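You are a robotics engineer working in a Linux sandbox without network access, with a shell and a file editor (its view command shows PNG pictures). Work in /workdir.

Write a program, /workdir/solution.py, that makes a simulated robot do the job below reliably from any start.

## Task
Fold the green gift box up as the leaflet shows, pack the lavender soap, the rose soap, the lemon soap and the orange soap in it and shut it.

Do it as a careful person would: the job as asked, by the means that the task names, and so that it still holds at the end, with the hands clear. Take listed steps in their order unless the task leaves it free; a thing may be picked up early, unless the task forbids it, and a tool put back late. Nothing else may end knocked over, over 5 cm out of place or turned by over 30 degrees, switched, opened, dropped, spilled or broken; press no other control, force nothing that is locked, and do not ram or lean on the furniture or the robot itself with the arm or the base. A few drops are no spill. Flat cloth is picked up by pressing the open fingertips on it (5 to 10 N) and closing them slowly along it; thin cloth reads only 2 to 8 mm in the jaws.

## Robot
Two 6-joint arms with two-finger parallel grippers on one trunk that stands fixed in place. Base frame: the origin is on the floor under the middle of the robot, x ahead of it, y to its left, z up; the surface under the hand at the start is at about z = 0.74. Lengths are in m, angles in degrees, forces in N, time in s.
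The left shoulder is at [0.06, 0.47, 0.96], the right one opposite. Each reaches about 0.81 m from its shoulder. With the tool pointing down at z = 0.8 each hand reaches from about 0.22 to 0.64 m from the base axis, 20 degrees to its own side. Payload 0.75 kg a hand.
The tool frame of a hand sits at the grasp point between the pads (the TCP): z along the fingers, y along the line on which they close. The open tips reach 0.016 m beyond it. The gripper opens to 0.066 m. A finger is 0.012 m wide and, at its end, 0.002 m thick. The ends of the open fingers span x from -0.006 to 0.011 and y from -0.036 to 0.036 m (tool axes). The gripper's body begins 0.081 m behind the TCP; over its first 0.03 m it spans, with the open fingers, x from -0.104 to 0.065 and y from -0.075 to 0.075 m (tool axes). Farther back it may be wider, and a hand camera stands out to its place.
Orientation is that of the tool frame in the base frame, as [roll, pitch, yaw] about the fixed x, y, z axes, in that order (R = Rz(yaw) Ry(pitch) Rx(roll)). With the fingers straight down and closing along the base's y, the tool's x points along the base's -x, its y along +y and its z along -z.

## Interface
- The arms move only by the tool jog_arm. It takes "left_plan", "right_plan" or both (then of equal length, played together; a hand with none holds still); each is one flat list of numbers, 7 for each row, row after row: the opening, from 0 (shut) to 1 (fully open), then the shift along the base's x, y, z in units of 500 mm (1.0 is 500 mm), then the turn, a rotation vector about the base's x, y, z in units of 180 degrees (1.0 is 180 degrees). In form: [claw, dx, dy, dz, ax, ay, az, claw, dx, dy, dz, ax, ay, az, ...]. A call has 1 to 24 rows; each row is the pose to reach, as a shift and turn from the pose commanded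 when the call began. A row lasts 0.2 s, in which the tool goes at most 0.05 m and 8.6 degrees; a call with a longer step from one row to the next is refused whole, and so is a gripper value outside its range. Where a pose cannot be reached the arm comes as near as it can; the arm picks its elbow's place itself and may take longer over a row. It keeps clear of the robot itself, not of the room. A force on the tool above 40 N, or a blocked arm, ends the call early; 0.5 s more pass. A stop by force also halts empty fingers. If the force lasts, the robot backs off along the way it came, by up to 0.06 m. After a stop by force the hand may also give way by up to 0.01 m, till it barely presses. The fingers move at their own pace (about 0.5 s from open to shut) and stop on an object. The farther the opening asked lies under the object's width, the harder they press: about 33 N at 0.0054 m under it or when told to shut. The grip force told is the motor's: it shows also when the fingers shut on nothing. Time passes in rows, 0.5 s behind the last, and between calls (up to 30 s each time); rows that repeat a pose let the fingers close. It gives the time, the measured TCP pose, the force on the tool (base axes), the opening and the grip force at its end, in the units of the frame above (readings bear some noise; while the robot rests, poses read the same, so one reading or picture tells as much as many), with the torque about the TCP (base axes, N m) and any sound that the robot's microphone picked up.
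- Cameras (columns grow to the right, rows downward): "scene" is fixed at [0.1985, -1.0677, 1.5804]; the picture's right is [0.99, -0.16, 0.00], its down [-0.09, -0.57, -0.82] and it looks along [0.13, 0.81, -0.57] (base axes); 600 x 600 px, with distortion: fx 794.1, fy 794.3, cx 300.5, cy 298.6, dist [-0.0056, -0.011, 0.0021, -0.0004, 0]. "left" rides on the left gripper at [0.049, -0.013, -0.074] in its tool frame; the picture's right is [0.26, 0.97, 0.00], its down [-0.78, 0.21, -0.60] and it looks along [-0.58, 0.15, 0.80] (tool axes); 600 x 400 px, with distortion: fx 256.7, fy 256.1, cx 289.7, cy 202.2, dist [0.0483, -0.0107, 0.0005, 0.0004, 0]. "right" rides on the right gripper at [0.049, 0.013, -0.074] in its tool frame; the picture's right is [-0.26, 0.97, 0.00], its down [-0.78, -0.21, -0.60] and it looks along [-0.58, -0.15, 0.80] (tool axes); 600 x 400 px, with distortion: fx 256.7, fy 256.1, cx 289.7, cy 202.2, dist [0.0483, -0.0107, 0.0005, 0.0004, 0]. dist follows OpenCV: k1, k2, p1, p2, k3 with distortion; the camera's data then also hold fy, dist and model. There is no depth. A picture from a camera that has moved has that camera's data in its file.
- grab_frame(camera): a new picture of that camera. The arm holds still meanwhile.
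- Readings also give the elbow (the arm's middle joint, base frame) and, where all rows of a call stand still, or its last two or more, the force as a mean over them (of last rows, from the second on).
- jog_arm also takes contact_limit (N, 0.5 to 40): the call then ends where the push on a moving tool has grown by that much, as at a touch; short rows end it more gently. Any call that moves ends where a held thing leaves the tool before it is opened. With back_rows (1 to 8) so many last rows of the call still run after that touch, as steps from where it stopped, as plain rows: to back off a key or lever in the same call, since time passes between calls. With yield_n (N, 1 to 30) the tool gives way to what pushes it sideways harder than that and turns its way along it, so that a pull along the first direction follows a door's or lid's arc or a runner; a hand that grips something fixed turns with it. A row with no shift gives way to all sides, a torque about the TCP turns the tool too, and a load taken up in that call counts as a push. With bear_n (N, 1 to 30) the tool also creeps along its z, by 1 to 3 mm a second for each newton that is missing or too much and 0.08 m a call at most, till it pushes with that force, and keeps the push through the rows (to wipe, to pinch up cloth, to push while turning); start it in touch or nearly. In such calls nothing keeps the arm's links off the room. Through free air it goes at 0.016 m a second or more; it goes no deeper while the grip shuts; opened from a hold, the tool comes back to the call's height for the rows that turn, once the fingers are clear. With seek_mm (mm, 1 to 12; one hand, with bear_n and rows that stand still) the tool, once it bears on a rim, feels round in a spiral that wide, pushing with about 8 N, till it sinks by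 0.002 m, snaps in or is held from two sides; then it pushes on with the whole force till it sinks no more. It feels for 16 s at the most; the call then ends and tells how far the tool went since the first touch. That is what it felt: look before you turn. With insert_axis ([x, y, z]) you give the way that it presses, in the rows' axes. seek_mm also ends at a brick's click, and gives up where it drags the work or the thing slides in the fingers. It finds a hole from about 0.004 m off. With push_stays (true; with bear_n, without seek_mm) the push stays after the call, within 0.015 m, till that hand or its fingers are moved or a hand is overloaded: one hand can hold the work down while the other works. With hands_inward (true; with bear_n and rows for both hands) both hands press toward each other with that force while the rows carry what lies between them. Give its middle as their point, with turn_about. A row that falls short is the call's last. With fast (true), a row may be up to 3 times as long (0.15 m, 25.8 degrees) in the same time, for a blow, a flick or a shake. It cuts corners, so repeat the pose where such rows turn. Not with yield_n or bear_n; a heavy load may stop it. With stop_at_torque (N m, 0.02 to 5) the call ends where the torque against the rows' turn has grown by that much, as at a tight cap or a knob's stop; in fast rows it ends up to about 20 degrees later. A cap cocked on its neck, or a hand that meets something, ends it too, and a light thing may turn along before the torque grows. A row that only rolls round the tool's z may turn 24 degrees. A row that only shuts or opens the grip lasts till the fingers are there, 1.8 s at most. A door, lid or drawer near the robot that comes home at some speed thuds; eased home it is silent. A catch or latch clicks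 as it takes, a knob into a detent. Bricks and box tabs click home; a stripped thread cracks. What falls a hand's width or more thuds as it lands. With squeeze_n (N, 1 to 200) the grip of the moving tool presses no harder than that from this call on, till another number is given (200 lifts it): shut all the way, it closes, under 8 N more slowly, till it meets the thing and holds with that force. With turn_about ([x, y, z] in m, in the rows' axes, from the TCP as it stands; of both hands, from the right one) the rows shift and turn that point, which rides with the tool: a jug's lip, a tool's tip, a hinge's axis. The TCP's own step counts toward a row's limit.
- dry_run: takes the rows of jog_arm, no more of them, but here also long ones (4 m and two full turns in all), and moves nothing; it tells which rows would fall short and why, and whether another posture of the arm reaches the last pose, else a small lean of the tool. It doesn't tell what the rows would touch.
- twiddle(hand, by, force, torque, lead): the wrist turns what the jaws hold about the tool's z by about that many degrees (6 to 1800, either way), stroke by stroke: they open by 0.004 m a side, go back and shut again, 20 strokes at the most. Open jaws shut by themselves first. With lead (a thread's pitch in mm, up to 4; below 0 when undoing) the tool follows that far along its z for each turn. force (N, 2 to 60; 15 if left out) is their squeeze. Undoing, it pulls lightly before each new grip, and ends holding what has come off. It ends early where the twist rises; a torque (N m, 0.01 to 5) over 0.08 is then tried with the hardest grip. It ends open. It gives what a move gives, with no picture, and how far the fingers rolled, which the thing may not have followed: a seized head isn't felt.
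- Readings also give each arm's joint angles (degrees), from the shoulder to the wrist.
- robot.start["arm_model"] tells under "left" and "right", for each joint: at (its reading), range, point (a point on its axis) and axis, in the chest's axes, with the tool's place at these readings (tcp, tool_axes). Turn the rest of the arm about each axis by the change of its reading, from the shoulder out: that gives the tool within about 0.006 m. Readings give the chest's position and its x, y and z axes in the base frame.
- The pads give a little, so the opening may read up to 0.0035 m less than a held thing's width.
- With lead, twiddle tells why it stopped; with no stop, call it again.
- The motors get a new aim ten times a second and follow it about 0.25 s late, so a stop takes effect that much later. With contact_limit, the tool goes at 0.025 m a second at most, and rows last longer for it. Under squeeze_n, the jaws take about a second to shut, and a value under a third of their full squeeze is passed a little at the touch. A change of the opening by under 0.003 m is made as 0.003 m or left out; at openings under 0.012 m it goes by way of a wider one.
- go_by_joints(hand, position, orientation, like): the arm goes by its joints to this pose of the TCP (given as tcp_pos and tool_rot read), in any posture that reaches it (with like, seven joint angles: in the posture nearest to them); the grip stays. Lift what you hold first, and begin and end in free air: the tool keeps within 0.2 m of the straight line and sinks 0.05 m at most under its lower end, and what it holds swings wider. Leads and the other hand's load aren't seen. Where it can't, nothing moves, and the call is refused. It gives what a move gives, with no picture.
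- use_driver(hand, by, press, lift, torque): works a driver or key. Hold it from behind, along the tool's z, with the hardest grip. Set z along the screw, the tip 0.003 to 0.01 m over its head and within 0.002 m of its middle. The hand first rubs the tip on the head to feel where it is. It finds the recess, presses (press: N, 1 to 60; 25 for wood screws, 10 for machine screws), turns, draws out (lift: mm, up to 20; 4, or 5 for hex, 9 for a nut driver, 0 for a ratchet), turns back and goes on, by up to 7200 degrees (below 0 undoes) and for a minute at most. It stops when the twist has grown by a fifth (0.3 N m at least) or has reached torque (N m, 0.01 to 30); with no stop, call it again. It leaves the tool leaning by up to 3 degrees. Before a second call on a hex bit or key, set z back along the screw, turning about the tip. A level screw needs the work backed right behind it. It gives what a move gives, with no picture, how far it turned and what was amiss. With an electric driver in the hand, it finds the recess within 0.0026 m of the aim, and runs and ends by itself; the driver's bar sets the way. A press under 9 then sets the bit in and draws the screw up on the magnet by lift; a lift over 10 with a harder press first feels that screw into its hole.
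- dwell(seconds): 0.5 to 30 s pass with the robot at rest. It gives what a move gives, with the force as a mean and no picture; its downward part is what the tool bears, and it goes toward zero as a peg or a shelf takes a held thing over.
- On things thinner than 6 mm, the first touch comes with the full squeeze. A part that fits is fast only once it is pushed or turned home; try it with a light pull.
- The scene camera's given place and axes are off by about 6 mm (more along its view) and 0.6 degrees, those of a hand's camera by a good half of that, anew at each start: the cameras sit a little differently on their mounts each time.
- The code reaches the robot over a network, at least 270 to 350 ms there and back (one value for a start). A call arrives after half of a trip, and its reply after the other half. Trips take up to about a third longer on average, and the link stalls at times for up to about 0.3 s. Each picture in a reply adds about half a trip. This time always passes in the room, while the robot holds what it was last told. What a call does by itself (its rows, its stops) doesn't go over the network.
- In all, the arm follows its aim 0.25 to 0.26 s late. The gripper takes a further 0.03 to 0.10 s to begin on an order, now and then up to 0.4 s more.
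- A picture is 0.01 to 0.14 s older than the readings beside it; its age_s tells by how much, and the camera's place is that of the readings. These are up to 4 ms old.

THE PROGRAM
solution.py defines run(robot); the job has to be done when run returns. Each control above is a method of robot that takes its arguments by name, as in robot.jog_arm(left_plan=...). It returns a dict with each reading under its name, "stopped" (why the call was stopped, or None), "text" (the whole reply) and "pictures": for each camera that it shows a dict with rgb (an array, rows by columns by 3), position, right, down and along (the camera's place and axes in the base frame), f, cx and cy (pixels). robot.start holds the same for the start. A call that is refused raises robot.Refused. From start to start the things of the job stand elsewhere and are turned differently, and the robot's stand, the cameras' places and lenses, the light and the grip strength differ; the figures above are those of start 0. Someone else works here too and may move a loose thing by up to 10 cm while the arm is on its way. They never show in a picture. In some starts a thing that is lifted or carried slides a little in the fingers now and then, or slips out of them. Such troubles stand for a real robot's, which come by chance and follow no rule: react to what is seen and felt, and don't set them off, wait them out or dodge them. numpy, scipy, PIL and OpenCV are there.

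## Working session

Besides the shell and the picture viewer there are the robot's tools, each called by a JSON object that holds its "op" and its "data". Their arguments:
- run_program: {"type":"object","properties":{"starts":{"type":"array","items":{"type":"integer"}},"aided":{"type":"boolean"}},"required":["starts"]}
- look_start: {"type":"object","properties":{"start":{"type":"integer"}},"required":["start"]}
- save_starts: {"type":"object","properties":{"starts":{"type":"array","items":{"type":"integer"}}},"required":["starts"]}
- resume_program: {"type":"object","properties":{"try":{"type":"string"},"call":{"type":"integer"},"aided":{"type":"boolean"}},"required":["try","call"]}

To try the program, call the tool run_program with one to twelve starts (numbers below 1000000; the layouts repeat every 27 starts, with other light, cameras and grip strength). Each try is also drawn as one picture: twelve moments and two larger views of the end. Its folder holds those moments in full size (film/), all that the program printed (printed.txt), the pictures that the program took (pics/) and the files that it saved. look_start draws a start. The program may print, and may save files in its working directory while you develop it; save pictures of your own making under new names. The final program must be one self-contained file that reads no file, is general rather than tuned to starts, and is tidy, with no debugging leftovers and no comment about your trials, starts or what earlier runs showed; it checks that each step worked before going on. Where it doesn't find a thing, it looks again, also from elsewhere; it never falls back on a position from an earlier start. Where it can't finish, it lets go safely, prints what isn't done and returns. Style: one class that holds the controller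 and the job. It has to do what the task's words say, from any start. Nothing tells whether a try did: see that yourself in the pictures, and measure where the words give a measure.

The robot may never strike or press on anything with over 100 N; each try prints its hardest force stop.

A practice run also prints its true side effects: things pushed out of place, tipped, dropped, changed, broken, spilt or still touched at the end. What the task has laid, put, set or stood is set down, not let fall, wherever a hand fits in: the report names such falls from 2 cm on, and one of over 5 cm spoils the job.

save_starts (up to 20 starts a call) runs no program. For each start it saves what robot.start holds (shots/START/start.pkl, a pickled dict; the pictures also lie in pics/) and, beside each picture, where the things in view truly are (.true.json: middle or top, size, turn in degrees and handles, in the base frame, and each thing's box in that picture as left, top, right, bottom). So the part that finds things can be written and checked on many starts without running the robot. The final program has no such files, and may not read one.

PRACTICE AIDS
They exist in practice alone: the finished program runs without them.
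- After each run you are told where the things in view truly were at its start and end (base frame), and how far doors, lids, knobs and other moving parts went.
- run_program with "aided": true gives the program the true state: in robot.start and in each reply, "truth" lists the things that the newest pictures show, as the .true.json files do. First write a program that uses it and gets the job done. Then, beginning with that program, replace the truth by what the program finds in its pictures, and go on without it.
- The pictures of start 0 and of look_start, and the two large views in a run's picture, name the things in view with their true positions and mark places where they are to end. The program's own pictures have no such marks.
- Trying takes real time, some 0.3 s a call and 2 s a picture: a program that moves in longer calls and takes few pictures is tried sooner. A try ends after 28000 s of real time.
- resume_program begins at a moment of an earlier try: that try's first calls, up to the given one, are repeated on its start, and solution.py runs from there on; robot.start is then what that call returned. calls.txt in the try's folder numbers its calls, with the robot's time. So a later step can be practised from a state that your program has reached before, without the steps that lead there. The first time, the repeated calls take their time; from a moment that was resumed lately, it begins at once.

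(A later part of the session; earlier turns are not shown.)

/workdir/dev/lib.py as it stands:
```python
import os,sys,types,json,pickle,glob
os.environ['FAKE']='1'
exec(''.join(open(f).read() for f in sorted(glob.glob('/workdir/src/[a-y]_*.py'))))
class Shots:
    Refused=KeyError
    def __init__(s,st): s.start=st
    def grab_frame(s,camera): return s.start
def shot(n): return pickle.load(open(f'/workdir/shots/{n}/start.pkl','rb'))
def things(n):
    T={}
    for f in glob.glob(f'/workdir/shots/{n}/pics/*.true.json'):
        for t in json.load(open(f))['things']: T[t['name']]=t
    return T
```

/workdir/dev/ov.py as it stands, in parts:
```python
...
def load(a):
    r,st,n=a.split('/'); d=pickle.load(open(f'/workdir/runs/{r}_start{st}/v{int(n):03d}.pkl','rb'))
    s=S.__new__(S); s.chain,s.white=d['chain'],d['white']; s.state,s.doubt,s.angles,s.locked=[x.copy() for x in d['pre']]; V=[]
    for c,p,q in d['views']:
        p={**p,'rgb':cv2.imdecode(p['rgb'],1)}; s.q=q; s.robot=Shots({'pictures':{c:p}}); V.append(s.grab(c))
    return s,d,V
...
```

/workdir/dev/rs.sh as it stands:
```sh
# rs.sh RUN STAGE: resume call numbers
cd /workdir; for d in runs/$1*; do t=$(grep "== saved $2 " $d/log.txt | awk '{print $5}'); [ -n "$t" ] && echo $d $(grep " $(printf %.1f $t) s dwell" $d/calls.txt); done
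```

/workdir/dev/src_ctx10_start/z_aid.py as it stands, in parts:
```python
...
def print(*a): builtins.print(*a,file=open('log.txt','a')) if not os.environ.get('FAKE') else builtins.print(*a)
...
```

```bash
cd /workdir; cat dev/fake.py dev/check.py; sh dev/rs.sh 060 11; sh dev/rs.sh 060 7; sh dev/rs.sh 060 16; sh dev/rs.sh 060 8
```

```text
exec(open('dev/lib.py').read()); exec(open('dev/check.py').read()); np.set_printoptions(precision=0,suppress=True,linewidth=200)
TP=json.load(open('dev/true_pose.json')); LOW=[]
class Fake(GiftBoxPacker):
    worst={}; check=False
    def joints(s,h): return s.goal[h] if h in s.goal else GiftBoxPacker.joints(s,h)
    def width(s,h):
        w=s.opening.get(h,66); n=sys._getframe(1).f_code.co_name
        return {'pick_up':39,'put_down':39,'grasp':9,'roll_front':9,'where':w,'pinch':3}.get(n,w)
    def wait(s,t): pass
    def snap(s,*a): pass
    def note(s,*a,**k): pass
    def feel(s,*a): pass
    def sight_fingers(s,*a): pass
    def anchor(s,h,p): s.goal[h]=s.aim[h]=s.inverse(h,*p[:2],s.chain[h]['zero'])
    def play(s,steps,o):
        for h in steps[0]: s.aim[h]=steps[-1][h][0]
    def grab(s,c): return {'bare':0}
    def sample(s,v,f,p): return np.ones(len(p))
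    def search(s,v): s.box[:]=s.b0
    def soaps_in(s,v,floor=0):
        return {k:p.copy() for k,p in s.true.items()}
    def put_down(s,spot,*a):
        k=min(s.true,key=lambda k:np.linalg.norm(s.true[k][:2]-s.carried[:2])); s.log.append(f'{k[:2]}>{spot[0]:.0f}'); GiftBoxPacker.put_down(s,spot,*a); s.true[k]=spot.copy()
    def press(s,poses,force,height=3):
        GiftBoxPacker.press(s,poses,force,height); s.dragged=None
        if height>3: h=list(poses)[0]; s.dragged=min(s.true,key=lambda k:np.linalg.norm(s.true[k][:2]-s.tip(h)[:2]))
    def release(s,*h):
        if getattr(s,'dragged',None): s.true[s.dragged][:2]=s.tip(h[0])[:2]; s.log.append('drag'+h[0][0]); s.dragged=None
        GiftBoxPacker.release(s,*h)
    def explain(s,v,g,*a):
        s.angles.update(g[0] if g and sys._getframe(2).f_code.co_name!='bring' else {}); return True
    def flush(s,tag):
        if s.worst: print('  ',tag,{k:v for k,v in s.worst.items() if v[0]<(36 if k=='hh' else 8 if 'lim' in k else 22)})
        s.worst={}
    def move(s,ways,pace=22,free=(),forces=None,**o):
        rows={h:s.trace(h,w,pace) for h,w in ways.items()}; n=max(map(len,rows.values()),default=1)
        fr=sys._getframe(1)
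        while fr.f_code.co_name in('go','press','release','hold','bear','rest','draw','slide','steer','drag'): fr=fr.f_back
        for k in sorted(set(range(0,n,2))|{n-1}) if s.check else []:
            st={h:rows[h][min(k,len(rows[h])-1)] if h in rows else (s.goal[h],s.opening[h]) for h in HANDS}
            P={h:(*s.forward(h,q)[:2],w) for h,(q,w) in st.items()}
            if s.stage>0 and fr.f_code.co_name not in('approach','pick_up','put_down','pack'):
                for h in P: c=np.vstack(cloud(h,P[h])); c=c[c[:,2]<TABLE+30]; LOW.append(c[np.argsort(c[:,1])[:3]])
            for key,v in clear(s,P,s.angles,{h:q for h,(q,w) in st.items()}).items():
                if v<s.worst.get(key,[999])[0]: s.worst[key]=(round(v),fr.f_code.co_name,fr.f_lineno)+((k,n,s.where) if key=='hh' else ())
        for h in rows:
            for q,w in rows[h]:
                m=np.degrees(np.minimum(q-s.chain[h]['limits'][:,0],s.chain[h]['limits'][:,1]-q))
                if m.min()<s.worst.get(h[0]+'lim',[999])[0]: s.worst[h[0]+'lim']=(round(m.min()),int(m.argmin()),fr.f_code.co_name,fr.f_lineno)
        GiftBoxPacker.move(s,ways,pace,(),forces,**o)
def make(n):
    s=Fake(Shots(shot(n))); s.b0=np.array(TP[str(n)] if isinstance(TP,dict) else TP[n],float)*[1000,1000,1]; s.log=[]; s.worst={}; s.stage=0
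    s.true={k[:-5]:np.array([t['centre'][0]*1000,t['centre'][1]*1000,(t['yaw']+90)%180-90]) for k,t in things(n).items() if k.endswith('soap') and 'goal' not in k and 'centre' in t}
    s.true.setdefault('lavender',np.array([300,-250,0.])); return s
if sys.argv[1]=='park':
    for n in range(27):
        s=make(n); s.check=len(sys.argv)>2
        try: s.begin(); s.bring((355,30,8),(10,12,4))
        except RuntimeError as e: s.log.append('!!'+str(e))
        print(n,*s.log); s.check and s.flush('')
elif sys.argv[1]!='none':
    s=make(7); first=int(sys.argv[1])
    for s.stage,(what,f,*_) in enumerate(s.steps()):
        s.check=s.stage>=first
        if s.stage==0 or not _[0](): f()
        s.clicked=True
        if s.check: print('==',what); s.flush('')
        s.worst={}; _[0]()
from scipy.spatial import cKDTree
def _box(x,y,z,d=9):
    g=[np.linspace(a,b,max(2,int(abs(b-a)/d)+2)) for a,b in (x,y,z)]
    P=np.stack(np.meshgrid(*g,indexing='ij'),-1); m=np.ones(P.shape[:3],bool); m[1:-1,1:-1,1:-1]=False
    return P[m]
def _finger(t):
    return [(x,y,16-t) for x in np.linspace(max(-30,-1-.364*t),min(28,8+.176*t),3) for y in (.096*t,min(27,2+.477*t))]
_FING=np.array([p for t in range(0,88,4) for p in _finger(t)])
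def _body(h):
    c=-13 if h=='left' else 13
    return np.vstack([_box((-35,20),(-75,75),(-100,-72)),_box((45,65),(c-14,c+14),(-97,-75)),_box((20,45),(c-8,c+8),(-110,-95)),_box((-115,-60),(-21,21),(-140,-90)),_box((-60,-35),(-15,15),(-130,-105)),_box((-32,28),(-30,30),(-235,-100),12)])
_BODY={h:_body(h) for h in HANDS}
def cloud(h,pose,q=None,s=None):
    p,R,w=pose
    f=np.vstack([(_FING+[0,w/2,0])*[1,k,1] for k in (1,-1)])@R.T+p
    b=_BODY[h]@R.T+p
    if q is not None:
        wr=p-200*R[:,2]; ax=s.forward(h,q)[2][3:,3]; ax=ax*np.sign(ax@(np.array([60,470 if h=='left' else -470,1100])-wr))
        e1=np.cross(ax,[0,0,1]); e1/=np.linalg.norm(e1); e2=np.cross(ax,e1)
        b=np.vstack([b]+[wr+np.arange(-20,300,20)[:,None]*ax+30*(np.cos(a)*e1+np.sin(a)*e2) for a in np.arange(8)*np.pi/4])
    return f,b
def _fill(o):
    o=np.array(o,np.float32); lo,hi=o.min(0),o.max(0)
    g=[(u,v) for u in np.arange(lo[0],hi[0],7) for v in np.arange(lo[1],hi[1],7) if cv2.pointPolygonTest(o,(float(u),float(v)),False)>0]
    e=[a+(b-a)*k for a,b in zip(o,np.roll(o,1,0)) for k in np.arange(0,1,4/np.linalg.norm(b-a))]
    P=np.array(g+e); return np.c_[P,0*P[:,0]]
_PAN={n:_fill(p[3]) for n,p in PANELS.items()}
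def boxcloud(s,angles,skip=()):
    return np.vstack([s.world(_PAN[n]@R.T+t) for n,(R,t) in folded(angles).items() if n not in skip])
def platform(P):
    d=np.maximum(np.c_[P[:,0]-175,0*P[:,0],np.maximum(P[:,2]-850,780-P[:,2])],0); return np.linalg.norm(d,axis=1).min()
def reach(h,pose): return 600-np.linalg.norm(pose[0]-200*pose[1][:,2]-[60,470 if h=='left' else -470,960])
def clear(s,poses,angles,qs=None):
    """clearances: hands, and for each hand reach, platform, body to card/table"""
    C={h:cloud(h,p,qs and qs[h],s) for h,p in poses.items()}; out={}
    if len(C)==2:
        L,R=np.vstack(C['left']),np.vstack(C['right']); d,i=cKDTree(L).query(R); j=d.argmin(); out['hh']=d[j]
        s.where=tuple(((P-poses[h][0])@poses[h][1]).round().astype(int).tolist() for h,P in (('left',L[i[j]]),('right',R[j])))
    T=cKDTree(boxcloud(s,angles))
    for h,(f,b) in C.items():
        out[h[0]+'reach']=reach(h,poses[h]); out[h[0]+'plat']=platform(np.vstack([f,b])); out[h[0]+'body']=min(T.query(b)[0].min(),b[:,2].min()-TABLE)
        if qs: out[h[0]+'j5']=abs(np.degrees(qs[h][4]))
    return out
runs/060_start0 528 1228.7 s dwell
runs/060_start26 483 1055.7 s dwell
runs/060_start9 424 1005.8 s dwell
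runs/060_start0 257 602.5 s dwell
runs/060_start14 281 614.6 s dwell
runs/060_start24 277 609.1 s dwell
runs/060_start26 316 671.6 s dwell
runs/060_start3 318 709.5 s dwell
runs/060_start9 257 606.8 s dwell
runs/060_start0 651 1460.2 s dwell
runs/060_start9 566 1268.1 s dwell
runs/060_start0 338 772.4 s dwell
runs/060_start24 358 773.2 s dwell
runs/060_start26 355 749.4 s dwell
runs/060_start9 296 688.6 s dwell
```

```bash
cd /workdir; for s in 9 26; do echo "#### $s"; awk '/^== 9 /{f=1} /^== saved 11/{f=0} f' runs/060_start$s/log.txt | grep -v LOOK | cut -c1-110; done; cat > /tmp/b.py <<'E'
import pickle,glob,sys,numpy as np
np.set_printoptions(precision=1,suppress=True,linewidth=200)
for r in sys.argv[1:]:
    print(r)
    for f in sorted(glob.glob(f'/workdir/runs/{r}/st_*.pkl'),key=lambda f:float(f.split('st_')[-1][:-4])):
        d=pickle.load(open(f,'rb')); print(d['stage'],np.degrees(d['bias']['left']),np.degrees(d['bias']['right']), np.array(d['at']))
E
python3 /tmp/b.py 060_start9 060_start26 060_start0; grep -n SHORT runs/060*/log.txt | head
```

```text
#### 9
== 9 fold the right lid wing
   ('grip',8.4) R 9,-28,111 lag 1,-2,-1 d -8,1,0 lbe=88 bw=40 wt=91 iw=90 l=-0 b=40 rbe=88 
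   preload L 39,0 lag -1,10,1 d -8,0,0 bw=43 b=43 
   4 L 36,7 lag -1,11,3 d -10,1,0 rlw=10 
   8 L 35,6 lag 0,11,-1 d -9,1,0  
   12 L 33,5 lag -2,13,-6 d -8,2,1 rlw=8 
   16 L 32,11 lag -2,14,-4 d -8,2,1 rlw=16 
   19 L 32,11 lag -1,14,-8 d -8,2,1  
   23 L 30,16 lag -3,14,-6 d -8,2,1 rlw=25 
   27 L 29,19 lag -1,13,-8 d -8,2,1 rlw=29 
   31 L 28,20 lag -1,14,-10 d -8,2,1 rlw=33 
   under L 35,3 lag 6,4,3 d -8,2,0 rlw=21 
   up L 9,24 lag 13,6,2 d -8,2,0 rlw=74 
   arc L -14,19 lag 10,3,9 d -8,2,0 rlw=134 
   2 L -17,14 lag 7,3,4 d -8,2,0 rlw=148 
   4 L -20,11 lag 5,3,1 d -8,2,0 rlw=158 
== saved 10 t 893.2 real 1061
== 10 fold the left lid wing
   ('grip',8.4) R 10,-23,115 lag 0,-1,-2 d -10,1,0 rlw=103 
   preload R 37,3 lag 2,5,4 d -7,1,-1 wt=88 
   4 R 36,5 lag 0,6,2 d -6,1,-1 llw=5 
   8 R 35,8 lag 0,6,1 d -6,1,-1 llw=10 
   12 R 36,11 lag -1,6,-1 d -6,1,-1 llw=13 
   16 R 35,14 lag -1,5,-1 d -6,1,-1 llw=18 
   19 R 34,18 lag -1,6,-2 d -6,1,-1 llw=23 
   23 R 31,21 lag 0,5,-2 d -6,1,-1 llw=30 
   under R 37,2 lag -8,6,3 d -6,-3,-1 llw=10 
   up R 5,19 lag -9,5,-3 d -4,-3,-1 llw=70 
   arc R -23,15 lag -3,6,4 d -3,-3,-1 llw=154 
   2 R -24,13 lag -2,6,2 d -2,-3,-1 llw=156 
#### 26
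== 9 fold the right lid wing
   ('grip',8.5) R -6,-27,111 lag 1,-2,-3 d 6,2,1 bw=40 l=-1 lbe=88 rbe=88 b=40 iw=91 wt=90 
   preload L 39,1 lag 0,12,1 d 6,-2,1 bw=43 b=43 
   4 L 36,7 lag 0,12,4 d 4,-2,1 rlw=10 
   8 L 35,6 lag 0,13,-1 d 5,-1,1 rlw=8 
   12 L 34,9 lag -1,13,-2 d 5,-1,1 rlw=12 
   16 L 34,9 lag -1,14,-6 d 6,-1,2  
   19 L 32,14 lag -1,15,-4 d 6,-1,2 rlw=20 
   23 L 32,15 lag 0,15,-8 d 6,-1,2  
   27 L 30,17 lag -1,14,-9 d 6,-1,2 rlw=26 
   31 L 30,20 lag 0,14,-10 d 6,-1,2 rlw=29 
   35 L 22,21 lag -5,14,-13 d 6,-1,2 rlw=45 
   under L 32,2 lag 4,5,3 d 6,-1,0 rlw=24 
   up L 8,23 lag 12,6,1 d 6,-1,0 rlw=74 
   arc L -19,17 lag 6,5,6 d 6,-1,0 rlw=149 
   2 L -21,13 lag 5,5,2 d 6,-1,0 rlw=156 
== saved 10 t 948.0 real 1143
== 10 fold the left lid wing
   ('grip',8.5) R -5,-21,115 lag 0,-1,-2 d 5,0,0 rlw=101 
   preload R 37,1 lag 2,3,1 d 5,2,0 wt=87 
   4 R 36,1 lag 1,3,-2 d 6,3,0  
   8 R 36,5 lag 0,3,-2 d 6,3,0 llw=8 
   12 R 36,8 lag -1,2,-3 d 6,3,0 llw=12 
   16 R 35,11 lag -1,3,-4 d 6,3,0 llw=16 
   19 R 33,17 lag 1,3,-2 d 6,3,0 llw=26 
   23 R 33,18 lag -3,3,-5 d 6,3,0  
   27 R 13,19 lag 15,-12,-8 d 6,3,0 llw=8 
   under R 36,0 lag -7,3,1 d 6,0,0  
   up R 4,18 lag -9,5,-3 d 7,1,0 llw=68 
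   arc R -22,13 lag -3,4,2 d 8,0,-1 llw=149 
060_start9
1 [ 0.1 -0.   0.1 -0.1 -0.   0.1] [ 0.  -0.  -0.1 -0.   0.1  0.1] [ 42.3   2.8   0.   98.5  -1.3  85.  -20.2]
2 [ 0.  -0.   0.1 -0.  -0.   0.1] [-0.  -0.2  0.2  0.1 -0.1 -0. ] [ 42.5   3.3   0.   98.2  -1.3  85.3 -20.1]
3 [-0. -0.  0.  0.  0. -0.] [-0.  -0.1  0.1  0.1 -0.  -0.1] [ 42.6   2.9   0.   98.7  -1.5  85.2 -20.3]
4 [ 0. -0.  0.  0. -0.  0.] [-0.  -0.1  0.   0.  -0.  -0. ] [ 42.7   2.9   0.   98.6  -1.4  85.2 -20.5]
5 [ 0.   0.  -0.1 -0.  -0.   0.2] [-0.1 -0.1  0.   0.1  0.  -0.1] [ 42.5   2.9   0.   98.6  -1.2  85.5 -20.5]
6 [ 0.  -0.  -0.1 -0.1  0.1  0.2] [-0.1 -0.1 -0.   0.1 -0.   0. ] [ 42.5   2.7   0.   98.3  -1.1  85.6 -20.5]
7 [ 0.  -0.  -0.1 -0.1  0.1  0.2] [-0.1 -0.  -0.1  0.1  0.   0.1] [ 42.6   3.    0.   98.8  -1.1  85.4 -20.6]
8 [-0.1 -0.8 -1.8  0.5  0.9 -1.7] [-0.   0.1  0.3  0.1 -0.3 -0.1] [ 43.    2.7   0.   94.1  -1.7  88.1 -20.7]
9 [ 0.6 -0.6 -4.9  0.1  3.4 -1.5] [ 0.   0.2  0.4 -0.2 -0.5  0. ] [ 42.1   2.4   0.   97.8  -1.5  85.1 -21.1]
10 [ 0.5 -1.7 -3.3  0.5  2.1 -1.6] [ 0.   0.2  0.4 -0.  -0.5 -0. ] [ 42.7   3.9   0.   96.   -2.   86.4 -21.1]
11 [ 0.9 -1.1 -5.  -0.6  3.5 -0.6] [ 0.1  0.3  0.4 -0.3 -0.6  0.3] [ 42.4   2.8   0.   98.4  -0.6  84.4 -21.6]
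12 [ 1.4 -2.5 -3.8 -4.4  4.4  3. ] [ 0.1  0.1  0.4 -0.3 -0.5  0.2] [ 41.2   4.8   0.   96.    4.5  84.  -26.1]
13 [ 1.4 -2.5 -3.8 -4.4  4.4  3. ] [ 0.1  0.1  0.4 -0.3 -0.5  0.2] [ 41.2   4.8   0.   96.    4.5  84.  -26.1]
14 [ 1.4 -2.5 -3.8 -4.4  4.4  3. ] [ 0.1  0.1  0.4 -0.3 -0.5  0.2] [ 41.2   4.7   0.   95.9   4.5  84.  -26.1]
15 [ 1.4 -2.1 -4.3 -3.   4.1  1.8] [-0.   0.1  0.3 -0.1 -0.3  0.1] [ 41.4   4.2   0.   97.3   2.8  84.3 -24.9]
16 [ 1.4 -2.1 -4.3 -3.   4.1  1.8] [-0.3  0.6  0.2  0.1 -0.4 -0.3] [ 41.5   4.8   0.   96.9   2.7  84.3 -25. ]
060_start26
1 [ 0.  -0.1  0.1 -0.1 -0.   0. ] [-0.   0.  -0.   0.  -0.  -0.1] [ 42.    3.5   0.   98.3  -0.1  82.5 -17.5]
2 [ 0.  -0.1  0.1 -0.  -0.2  0. ] [-0.  -0.1  0.1  0.1  0.   0.1] [ 41.9   4.    0.   97.8   0.   82.3 -17.6]
3 [ 0.  -0.1  0.1  0.   0.  -0.1] [-0.  -0.  -0.   0.1 -0.   0. ] [ 42.3   3.2   0.   97.9  -0.4  83.5 -17.1]
4 [ 0.1 -0.1  0.1  0.   0.1  0.1] [ 0.   0.1 -0.2  0.2  0.1 -0.1] [ 42.1   2.7   0.   99.   -0.1  82.3 -17.4]
5 [ 0.  -0.  -0.   0.2  0.1 -0.1] [-0.   0.  -0.1  0.  -0.  -0.1] [ 41.9   3.    0.   98.6  -0.3  82.8 -17.1]
6 [ 0.  -0.1  0.1  0.3 -0.  -0.2] [-0.1  0.  -0.1  0.  -0.1 -0. ] [ 42.2   2.9   0.   98.   -0.5  82.9 -16.7]
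7 [-0.  -0.  -0.  -0.   0.   0.1] [-0.   0.1 -0.1  0.   0.1 -0.1] [ 42.1   3.4   0.   98.3  -0.1  82.9 -17.5]
8 [-0.1 -1.  -1.3  0.2  0.1 -1. ] [ 0.  -0.   0.3 -0.  -0.3 -0.1] [ 42.2   2.8   0.   93.8  -0.2  85.4 -17.5]
9 [ 0.6 -1.1 -4.2 -0.   2.5 -0. ] [ 0.   0.2  0.5 -0.2 -0.4 -0. ] [ 41.8   2.7   0.   97.4   0.2  83.  -17.9]
10 [ 0.4 -2.2 -2.6  1.1  1.4 -0.8] [ 0.1  0.1  0.5 -0.2 -0.4  0.2] [ 42.    3.9   0.   95.3  -1.2  84.2 -18.1]
11 [ 0.6 -1.5 -4.8 -0.4  3.1  0.4] [ 0.1  0.2  0.4 -0.6 -0.4  0.6] [ 41.4   3.    0.   98.    0.8  81.9 -19.3]
060_start0
1 [-0.  -0.  -0.   0.   0.  -0.1] [-0.  -0.  -0.1  0.   0.1 -0.1] [ 41.8   3.2   0.   98.4  -0.5  85.2 -17.6]
2 [-0.   0.1 -0.   0.   0.1 -0.1] [-0.  -0.1  0.3  0.1 -0.1  0. ] [ 42.    3.8   0.   98.1  -0.7  85.7 -17.4]
3 [-0.1 -0.1  0.1  0.   0.1 -0.1] [-0.  -0.1  0.2  0.1 -0.2 -0. ] [ 42.3   3.    0.   98.5  -0.9  85.8 -17.3]
4 [-0.  -0.   0.   0.1  0.1 -0. ] [ 0.1 -0.1 -0.   0.2 -0.  -0.1] [ 42.2   3.1   0.   98.7  -0.9  85.  -17.2]
5 [-0.  -0.1  0.1  0.  -0.1 -0. ] [ 0.  -0.2  0.2  0.1 -0.1 -0.2] [ 42.1   2.9   0.   98.8  -0.8  85.5 -17.4]
6 [-0.1  0.1 -0.2  0.   0.1  0.1] [ 0.  -0.2  0.2  0.2 -0.1 -0.1] [ 42.1   2.9   0.   98.1  -0.7  85.5 -17.2]
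7 [-0.1  0.1 -0.2 -0.1  0.   0.2] [ 0.  -0.1  0.2  0.1 -0.1 -0.1] [ 42.1   3.2   0.   99.   -0.7  85.  -17.5]
8 [ 0.  -1.7 -2.4  0.8  1.  -2. ] [ 0.1 -0.1  0.7  0.  -0.5 -0.3] [ 42.5   4.    0.   95.1  -1.5  87.5 -16.6]
9 [ 0.2 -0.3 -0.5  0.1  0.3 -0.4] [ 0.1 -0.1  0.1  0.  -0.1 -0.2] [ 41.8   3.4   0.   99.3  -0.8  84.9 -16.8]
10 [-0.  -0.1  0.2  0.  -0.1 -0. ] [ 0.1 -0.2  0.1  0.  -0.   0. ] [ 41.8   2.4   0.   99.2  -0.6  85.3 -17.4]
11 [ 0.1 -0.1  0.2  0.  -0.2 -0.1] [ 0.1 -0.1 -0.1  0.   0.1  0.1] [ 41.8   2.8   0.   99.1  -0.5  84.9 -17.5]
12 [-0.  -0.   0.1  0.1 -0.1  0. ] [ 0.  -0.2 -0.1  0.1 -0.  -0.1] [ 41.6   2.6   0.   98.9  -0.5  85.4 -17.2]
13 [-0.  -0.   0.1  0.1 -0.1  0. ] [ 0.  -0.2 -0.1  0.1 -0.  -0.1] [ 41.6   2.6   0.   98.8  -0.8  85.4 -17.5]
14 [-0.  -0.   0.1  0.1 -0.1  0. ] [ 0.  -0.2 -0.1  0.1 -0.  -0.1] [ 41.5   2.5   0.   98.8  -0.8  85.4 -17.5]
15 [ 0.  -0.   0.1  0.  -0.1  0. ] [ 0.1 -0.2 -0.1  0.   0.1 -0. ] [ 42.1   2.9   0.   99.2  -0.8  85.1 -17.1]
16 [ 0.  -0.   0.1  0.  -0.1  0. ] [ 0.1  0.  -0.2  0.1  0.2  0.1] [ 42.2   3.5   0.   98.9  -0.9  85.2 -17.2]
17 [ 0.  -0.1  0.1  0.1 -0.2  0.1] [ 0.1 -0.  -0.   0.   0.1  0.1] [ 41.9   3.1   0.   98.8  -0.6  84.9 -17.4]
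```

```bash
cd /workdir; python3 /tmp/b.py 058_start5 058_start7 058_start13 059_start20 059_start9 | cut -c1-90 | awk '$1>=6 && $1<=9 || /start/'; grep -h "left the tool" runs/*/log.txt runs/*/printed.txt | cut -c1-260 | sort | uniq -c | sort -rn | head -5; grep -h "passed its limit" runs/06*/log.txt | head -2; grep -n "persist" runs/058_start5/solution.py | head -3
```

```text
058_start5
6 [ 0.  -0.1  0.1 -0.  -0.1  0.1] [-0.   0.  -0.2  0.1  0.   0. ] [ 42.6   2.7   0.   98.5
7 [ 0.  -0.1  0.  -0.1 -0.1  0.1] [ 0.   0.1 -0.2  0.1  0.1  0. ] [ 42.9   3.4   0.   98.4
8 [-0.  -0.7 -1.5  0.8  0.5 -1.9] [ 0.1  0.   0.1 -0.1 -0.2  0.1] [ 43.5   3.3   0.   94. 
9 [ 0.7 -0.6 -4.  -0.7  2.9 -0.8] [ 0.1  0.   0.1 -0.2 -0.2  0.1] [ 43.    2.7   0.   97.2
058_start7
6 [-0.  0. -0.  0. -0. -0.] [-0.1 -0.1  0.2  0.  -0.1 -0. ] [ 42.1   2.6   0.   98.8   1.3
7 [-0.   0.  -0.  -0.1 -0.   0.1] [-0.  -0.   0.1  0.  -0.  -0.1] [ 42.5   2.6   0.   99.1
8 [-0.1 -0.7 -1.7  0.7  0.3 -1.2] [ 0.  -0.   0.2 -0.1 -0.2  0. ] [ 42.9   2.8   0.   94.6
9 [ 0.6 -0.6 -4.1 -0.8  2.6  0.3] [ 0.  -0.2  0.4 -0.2 -0.2 -0. ] [ 42.1   1.9   0.   98. 
058_start13
6 [ 0.  -0.2  0.2 -0.1 -0.1  0.2] [-0.  -0.1  0.2  0.2 -0.2 -0. ] [ 41.8   2.5   0.   99.2
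7 [ 0.1 -0.2  0.1 -0.2 -0.   0.3] [-0.1 -0.   0.1  0.1 -0.2 -0.1] [ 42.2   2.6   0.   99.2
8 [-0.1 -0.9 -1.4  0.7  0.3 -2.8] [-0.1  0.1 -0.   0.2 -0.2 -0.1] [ 42.4   3.2   0.   93.9
9 [ 0.4 -0.6 -4.1 -0.6  2.9 -2.7] [-0.1  0.1 -0.   0.2 -0.2 -0.1] [ 41.7   2.2   0.   97.9
059_start20
6 [ 0.  -0.2  0.1 -0.   0.  -0. ] [-0.1 -0.  -0.2 -0.   0.2  0.1] [ 43.2   2.7   0.   98.8
7 [ 0.1 -0.2  0.2 -0.1 -0.   0.2] [-0.   0.1 -0.2 -0.   0.1  0.1] [ 44.2   3.2   0.   99.2
8 [-0.1 -0.4 -2.  -0.   0.9 -2.3] [-0.  -0.   0.3 -0.1 -0.1 -0. ] [ 43.8   3.6   0.   94.3
9 [ 0.1 -0.3 -5.2 -0.3  4.1 -3.3] [ 0.2  0.4  0.3 -0.2 -0.1  0.2] [ 43.7   2.4   0.   98.7
059_start9
6 [-0.1 -0.1  0.   0.  -0.  -0. ] [-0.  -0.1 -0.   0.   0.1  0. ] [ 42.4   2.8   0.   98.5
7 [-0.  -0.1  0.1 -0.1 -0.   0.2] [-0.  -0.1  0.   0.   0.1  0. ] [ 42.5   2.9   0.   98.9
8 [ 0.  -1.  -1.6  0.2  1.  -1.1] [-0.   0.   0.3 -0.1 -0.2 -0.1] [ 43.    2.5   0.   94.9
9 [ 0.8 -1.2 -4.   0.2  2.8 -1. ] [ 0.1  0.   0.3 -0.2 -0.2 -0.1] [ 42.1   2.9   0.   97.1
      2 Trying to fold the inner wall down: stopped in row 2 (right hand): the held thing left the tool; the commanded pose is now the measured one
      1 Trying to lay the soaps aside: stopped in row 3 (right hand): the held thing left the tool; the commanded pose is now the measured one
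      1 Trying to fold the right side up: stopped in row 7 (right hand): the held thing left the tool; the commanded pose is now the measured one
      1 Trying to fold the right side up: stopped in row 3 (right hand): the held thing left the tool; the commanded pose is now the measured one
      1 Trying to fold the right side up: stopped in row 1 (right hand): the held thing left the tool; the commanded pose is now the measured one
Trying to fold the back wall up: stopped in row 24 (left hand): the force on the tool passed its limit at 42 N (the readings are from after the stop); the commanded pose is now the measured one
Trying to fold the back wall up: stopped in row 22 (left hand): the force on the tool passed its limit at 41 N (the readings are from after the stop); the commanded pose is now the measured one
982:    def persist(self, hand, pose, **options):
1015:            self.persist("right", pose(*step, -1))
1017:        self.persist("right", pinch(-4, 15, 0, 0, 0), squeeze_n=200)
```

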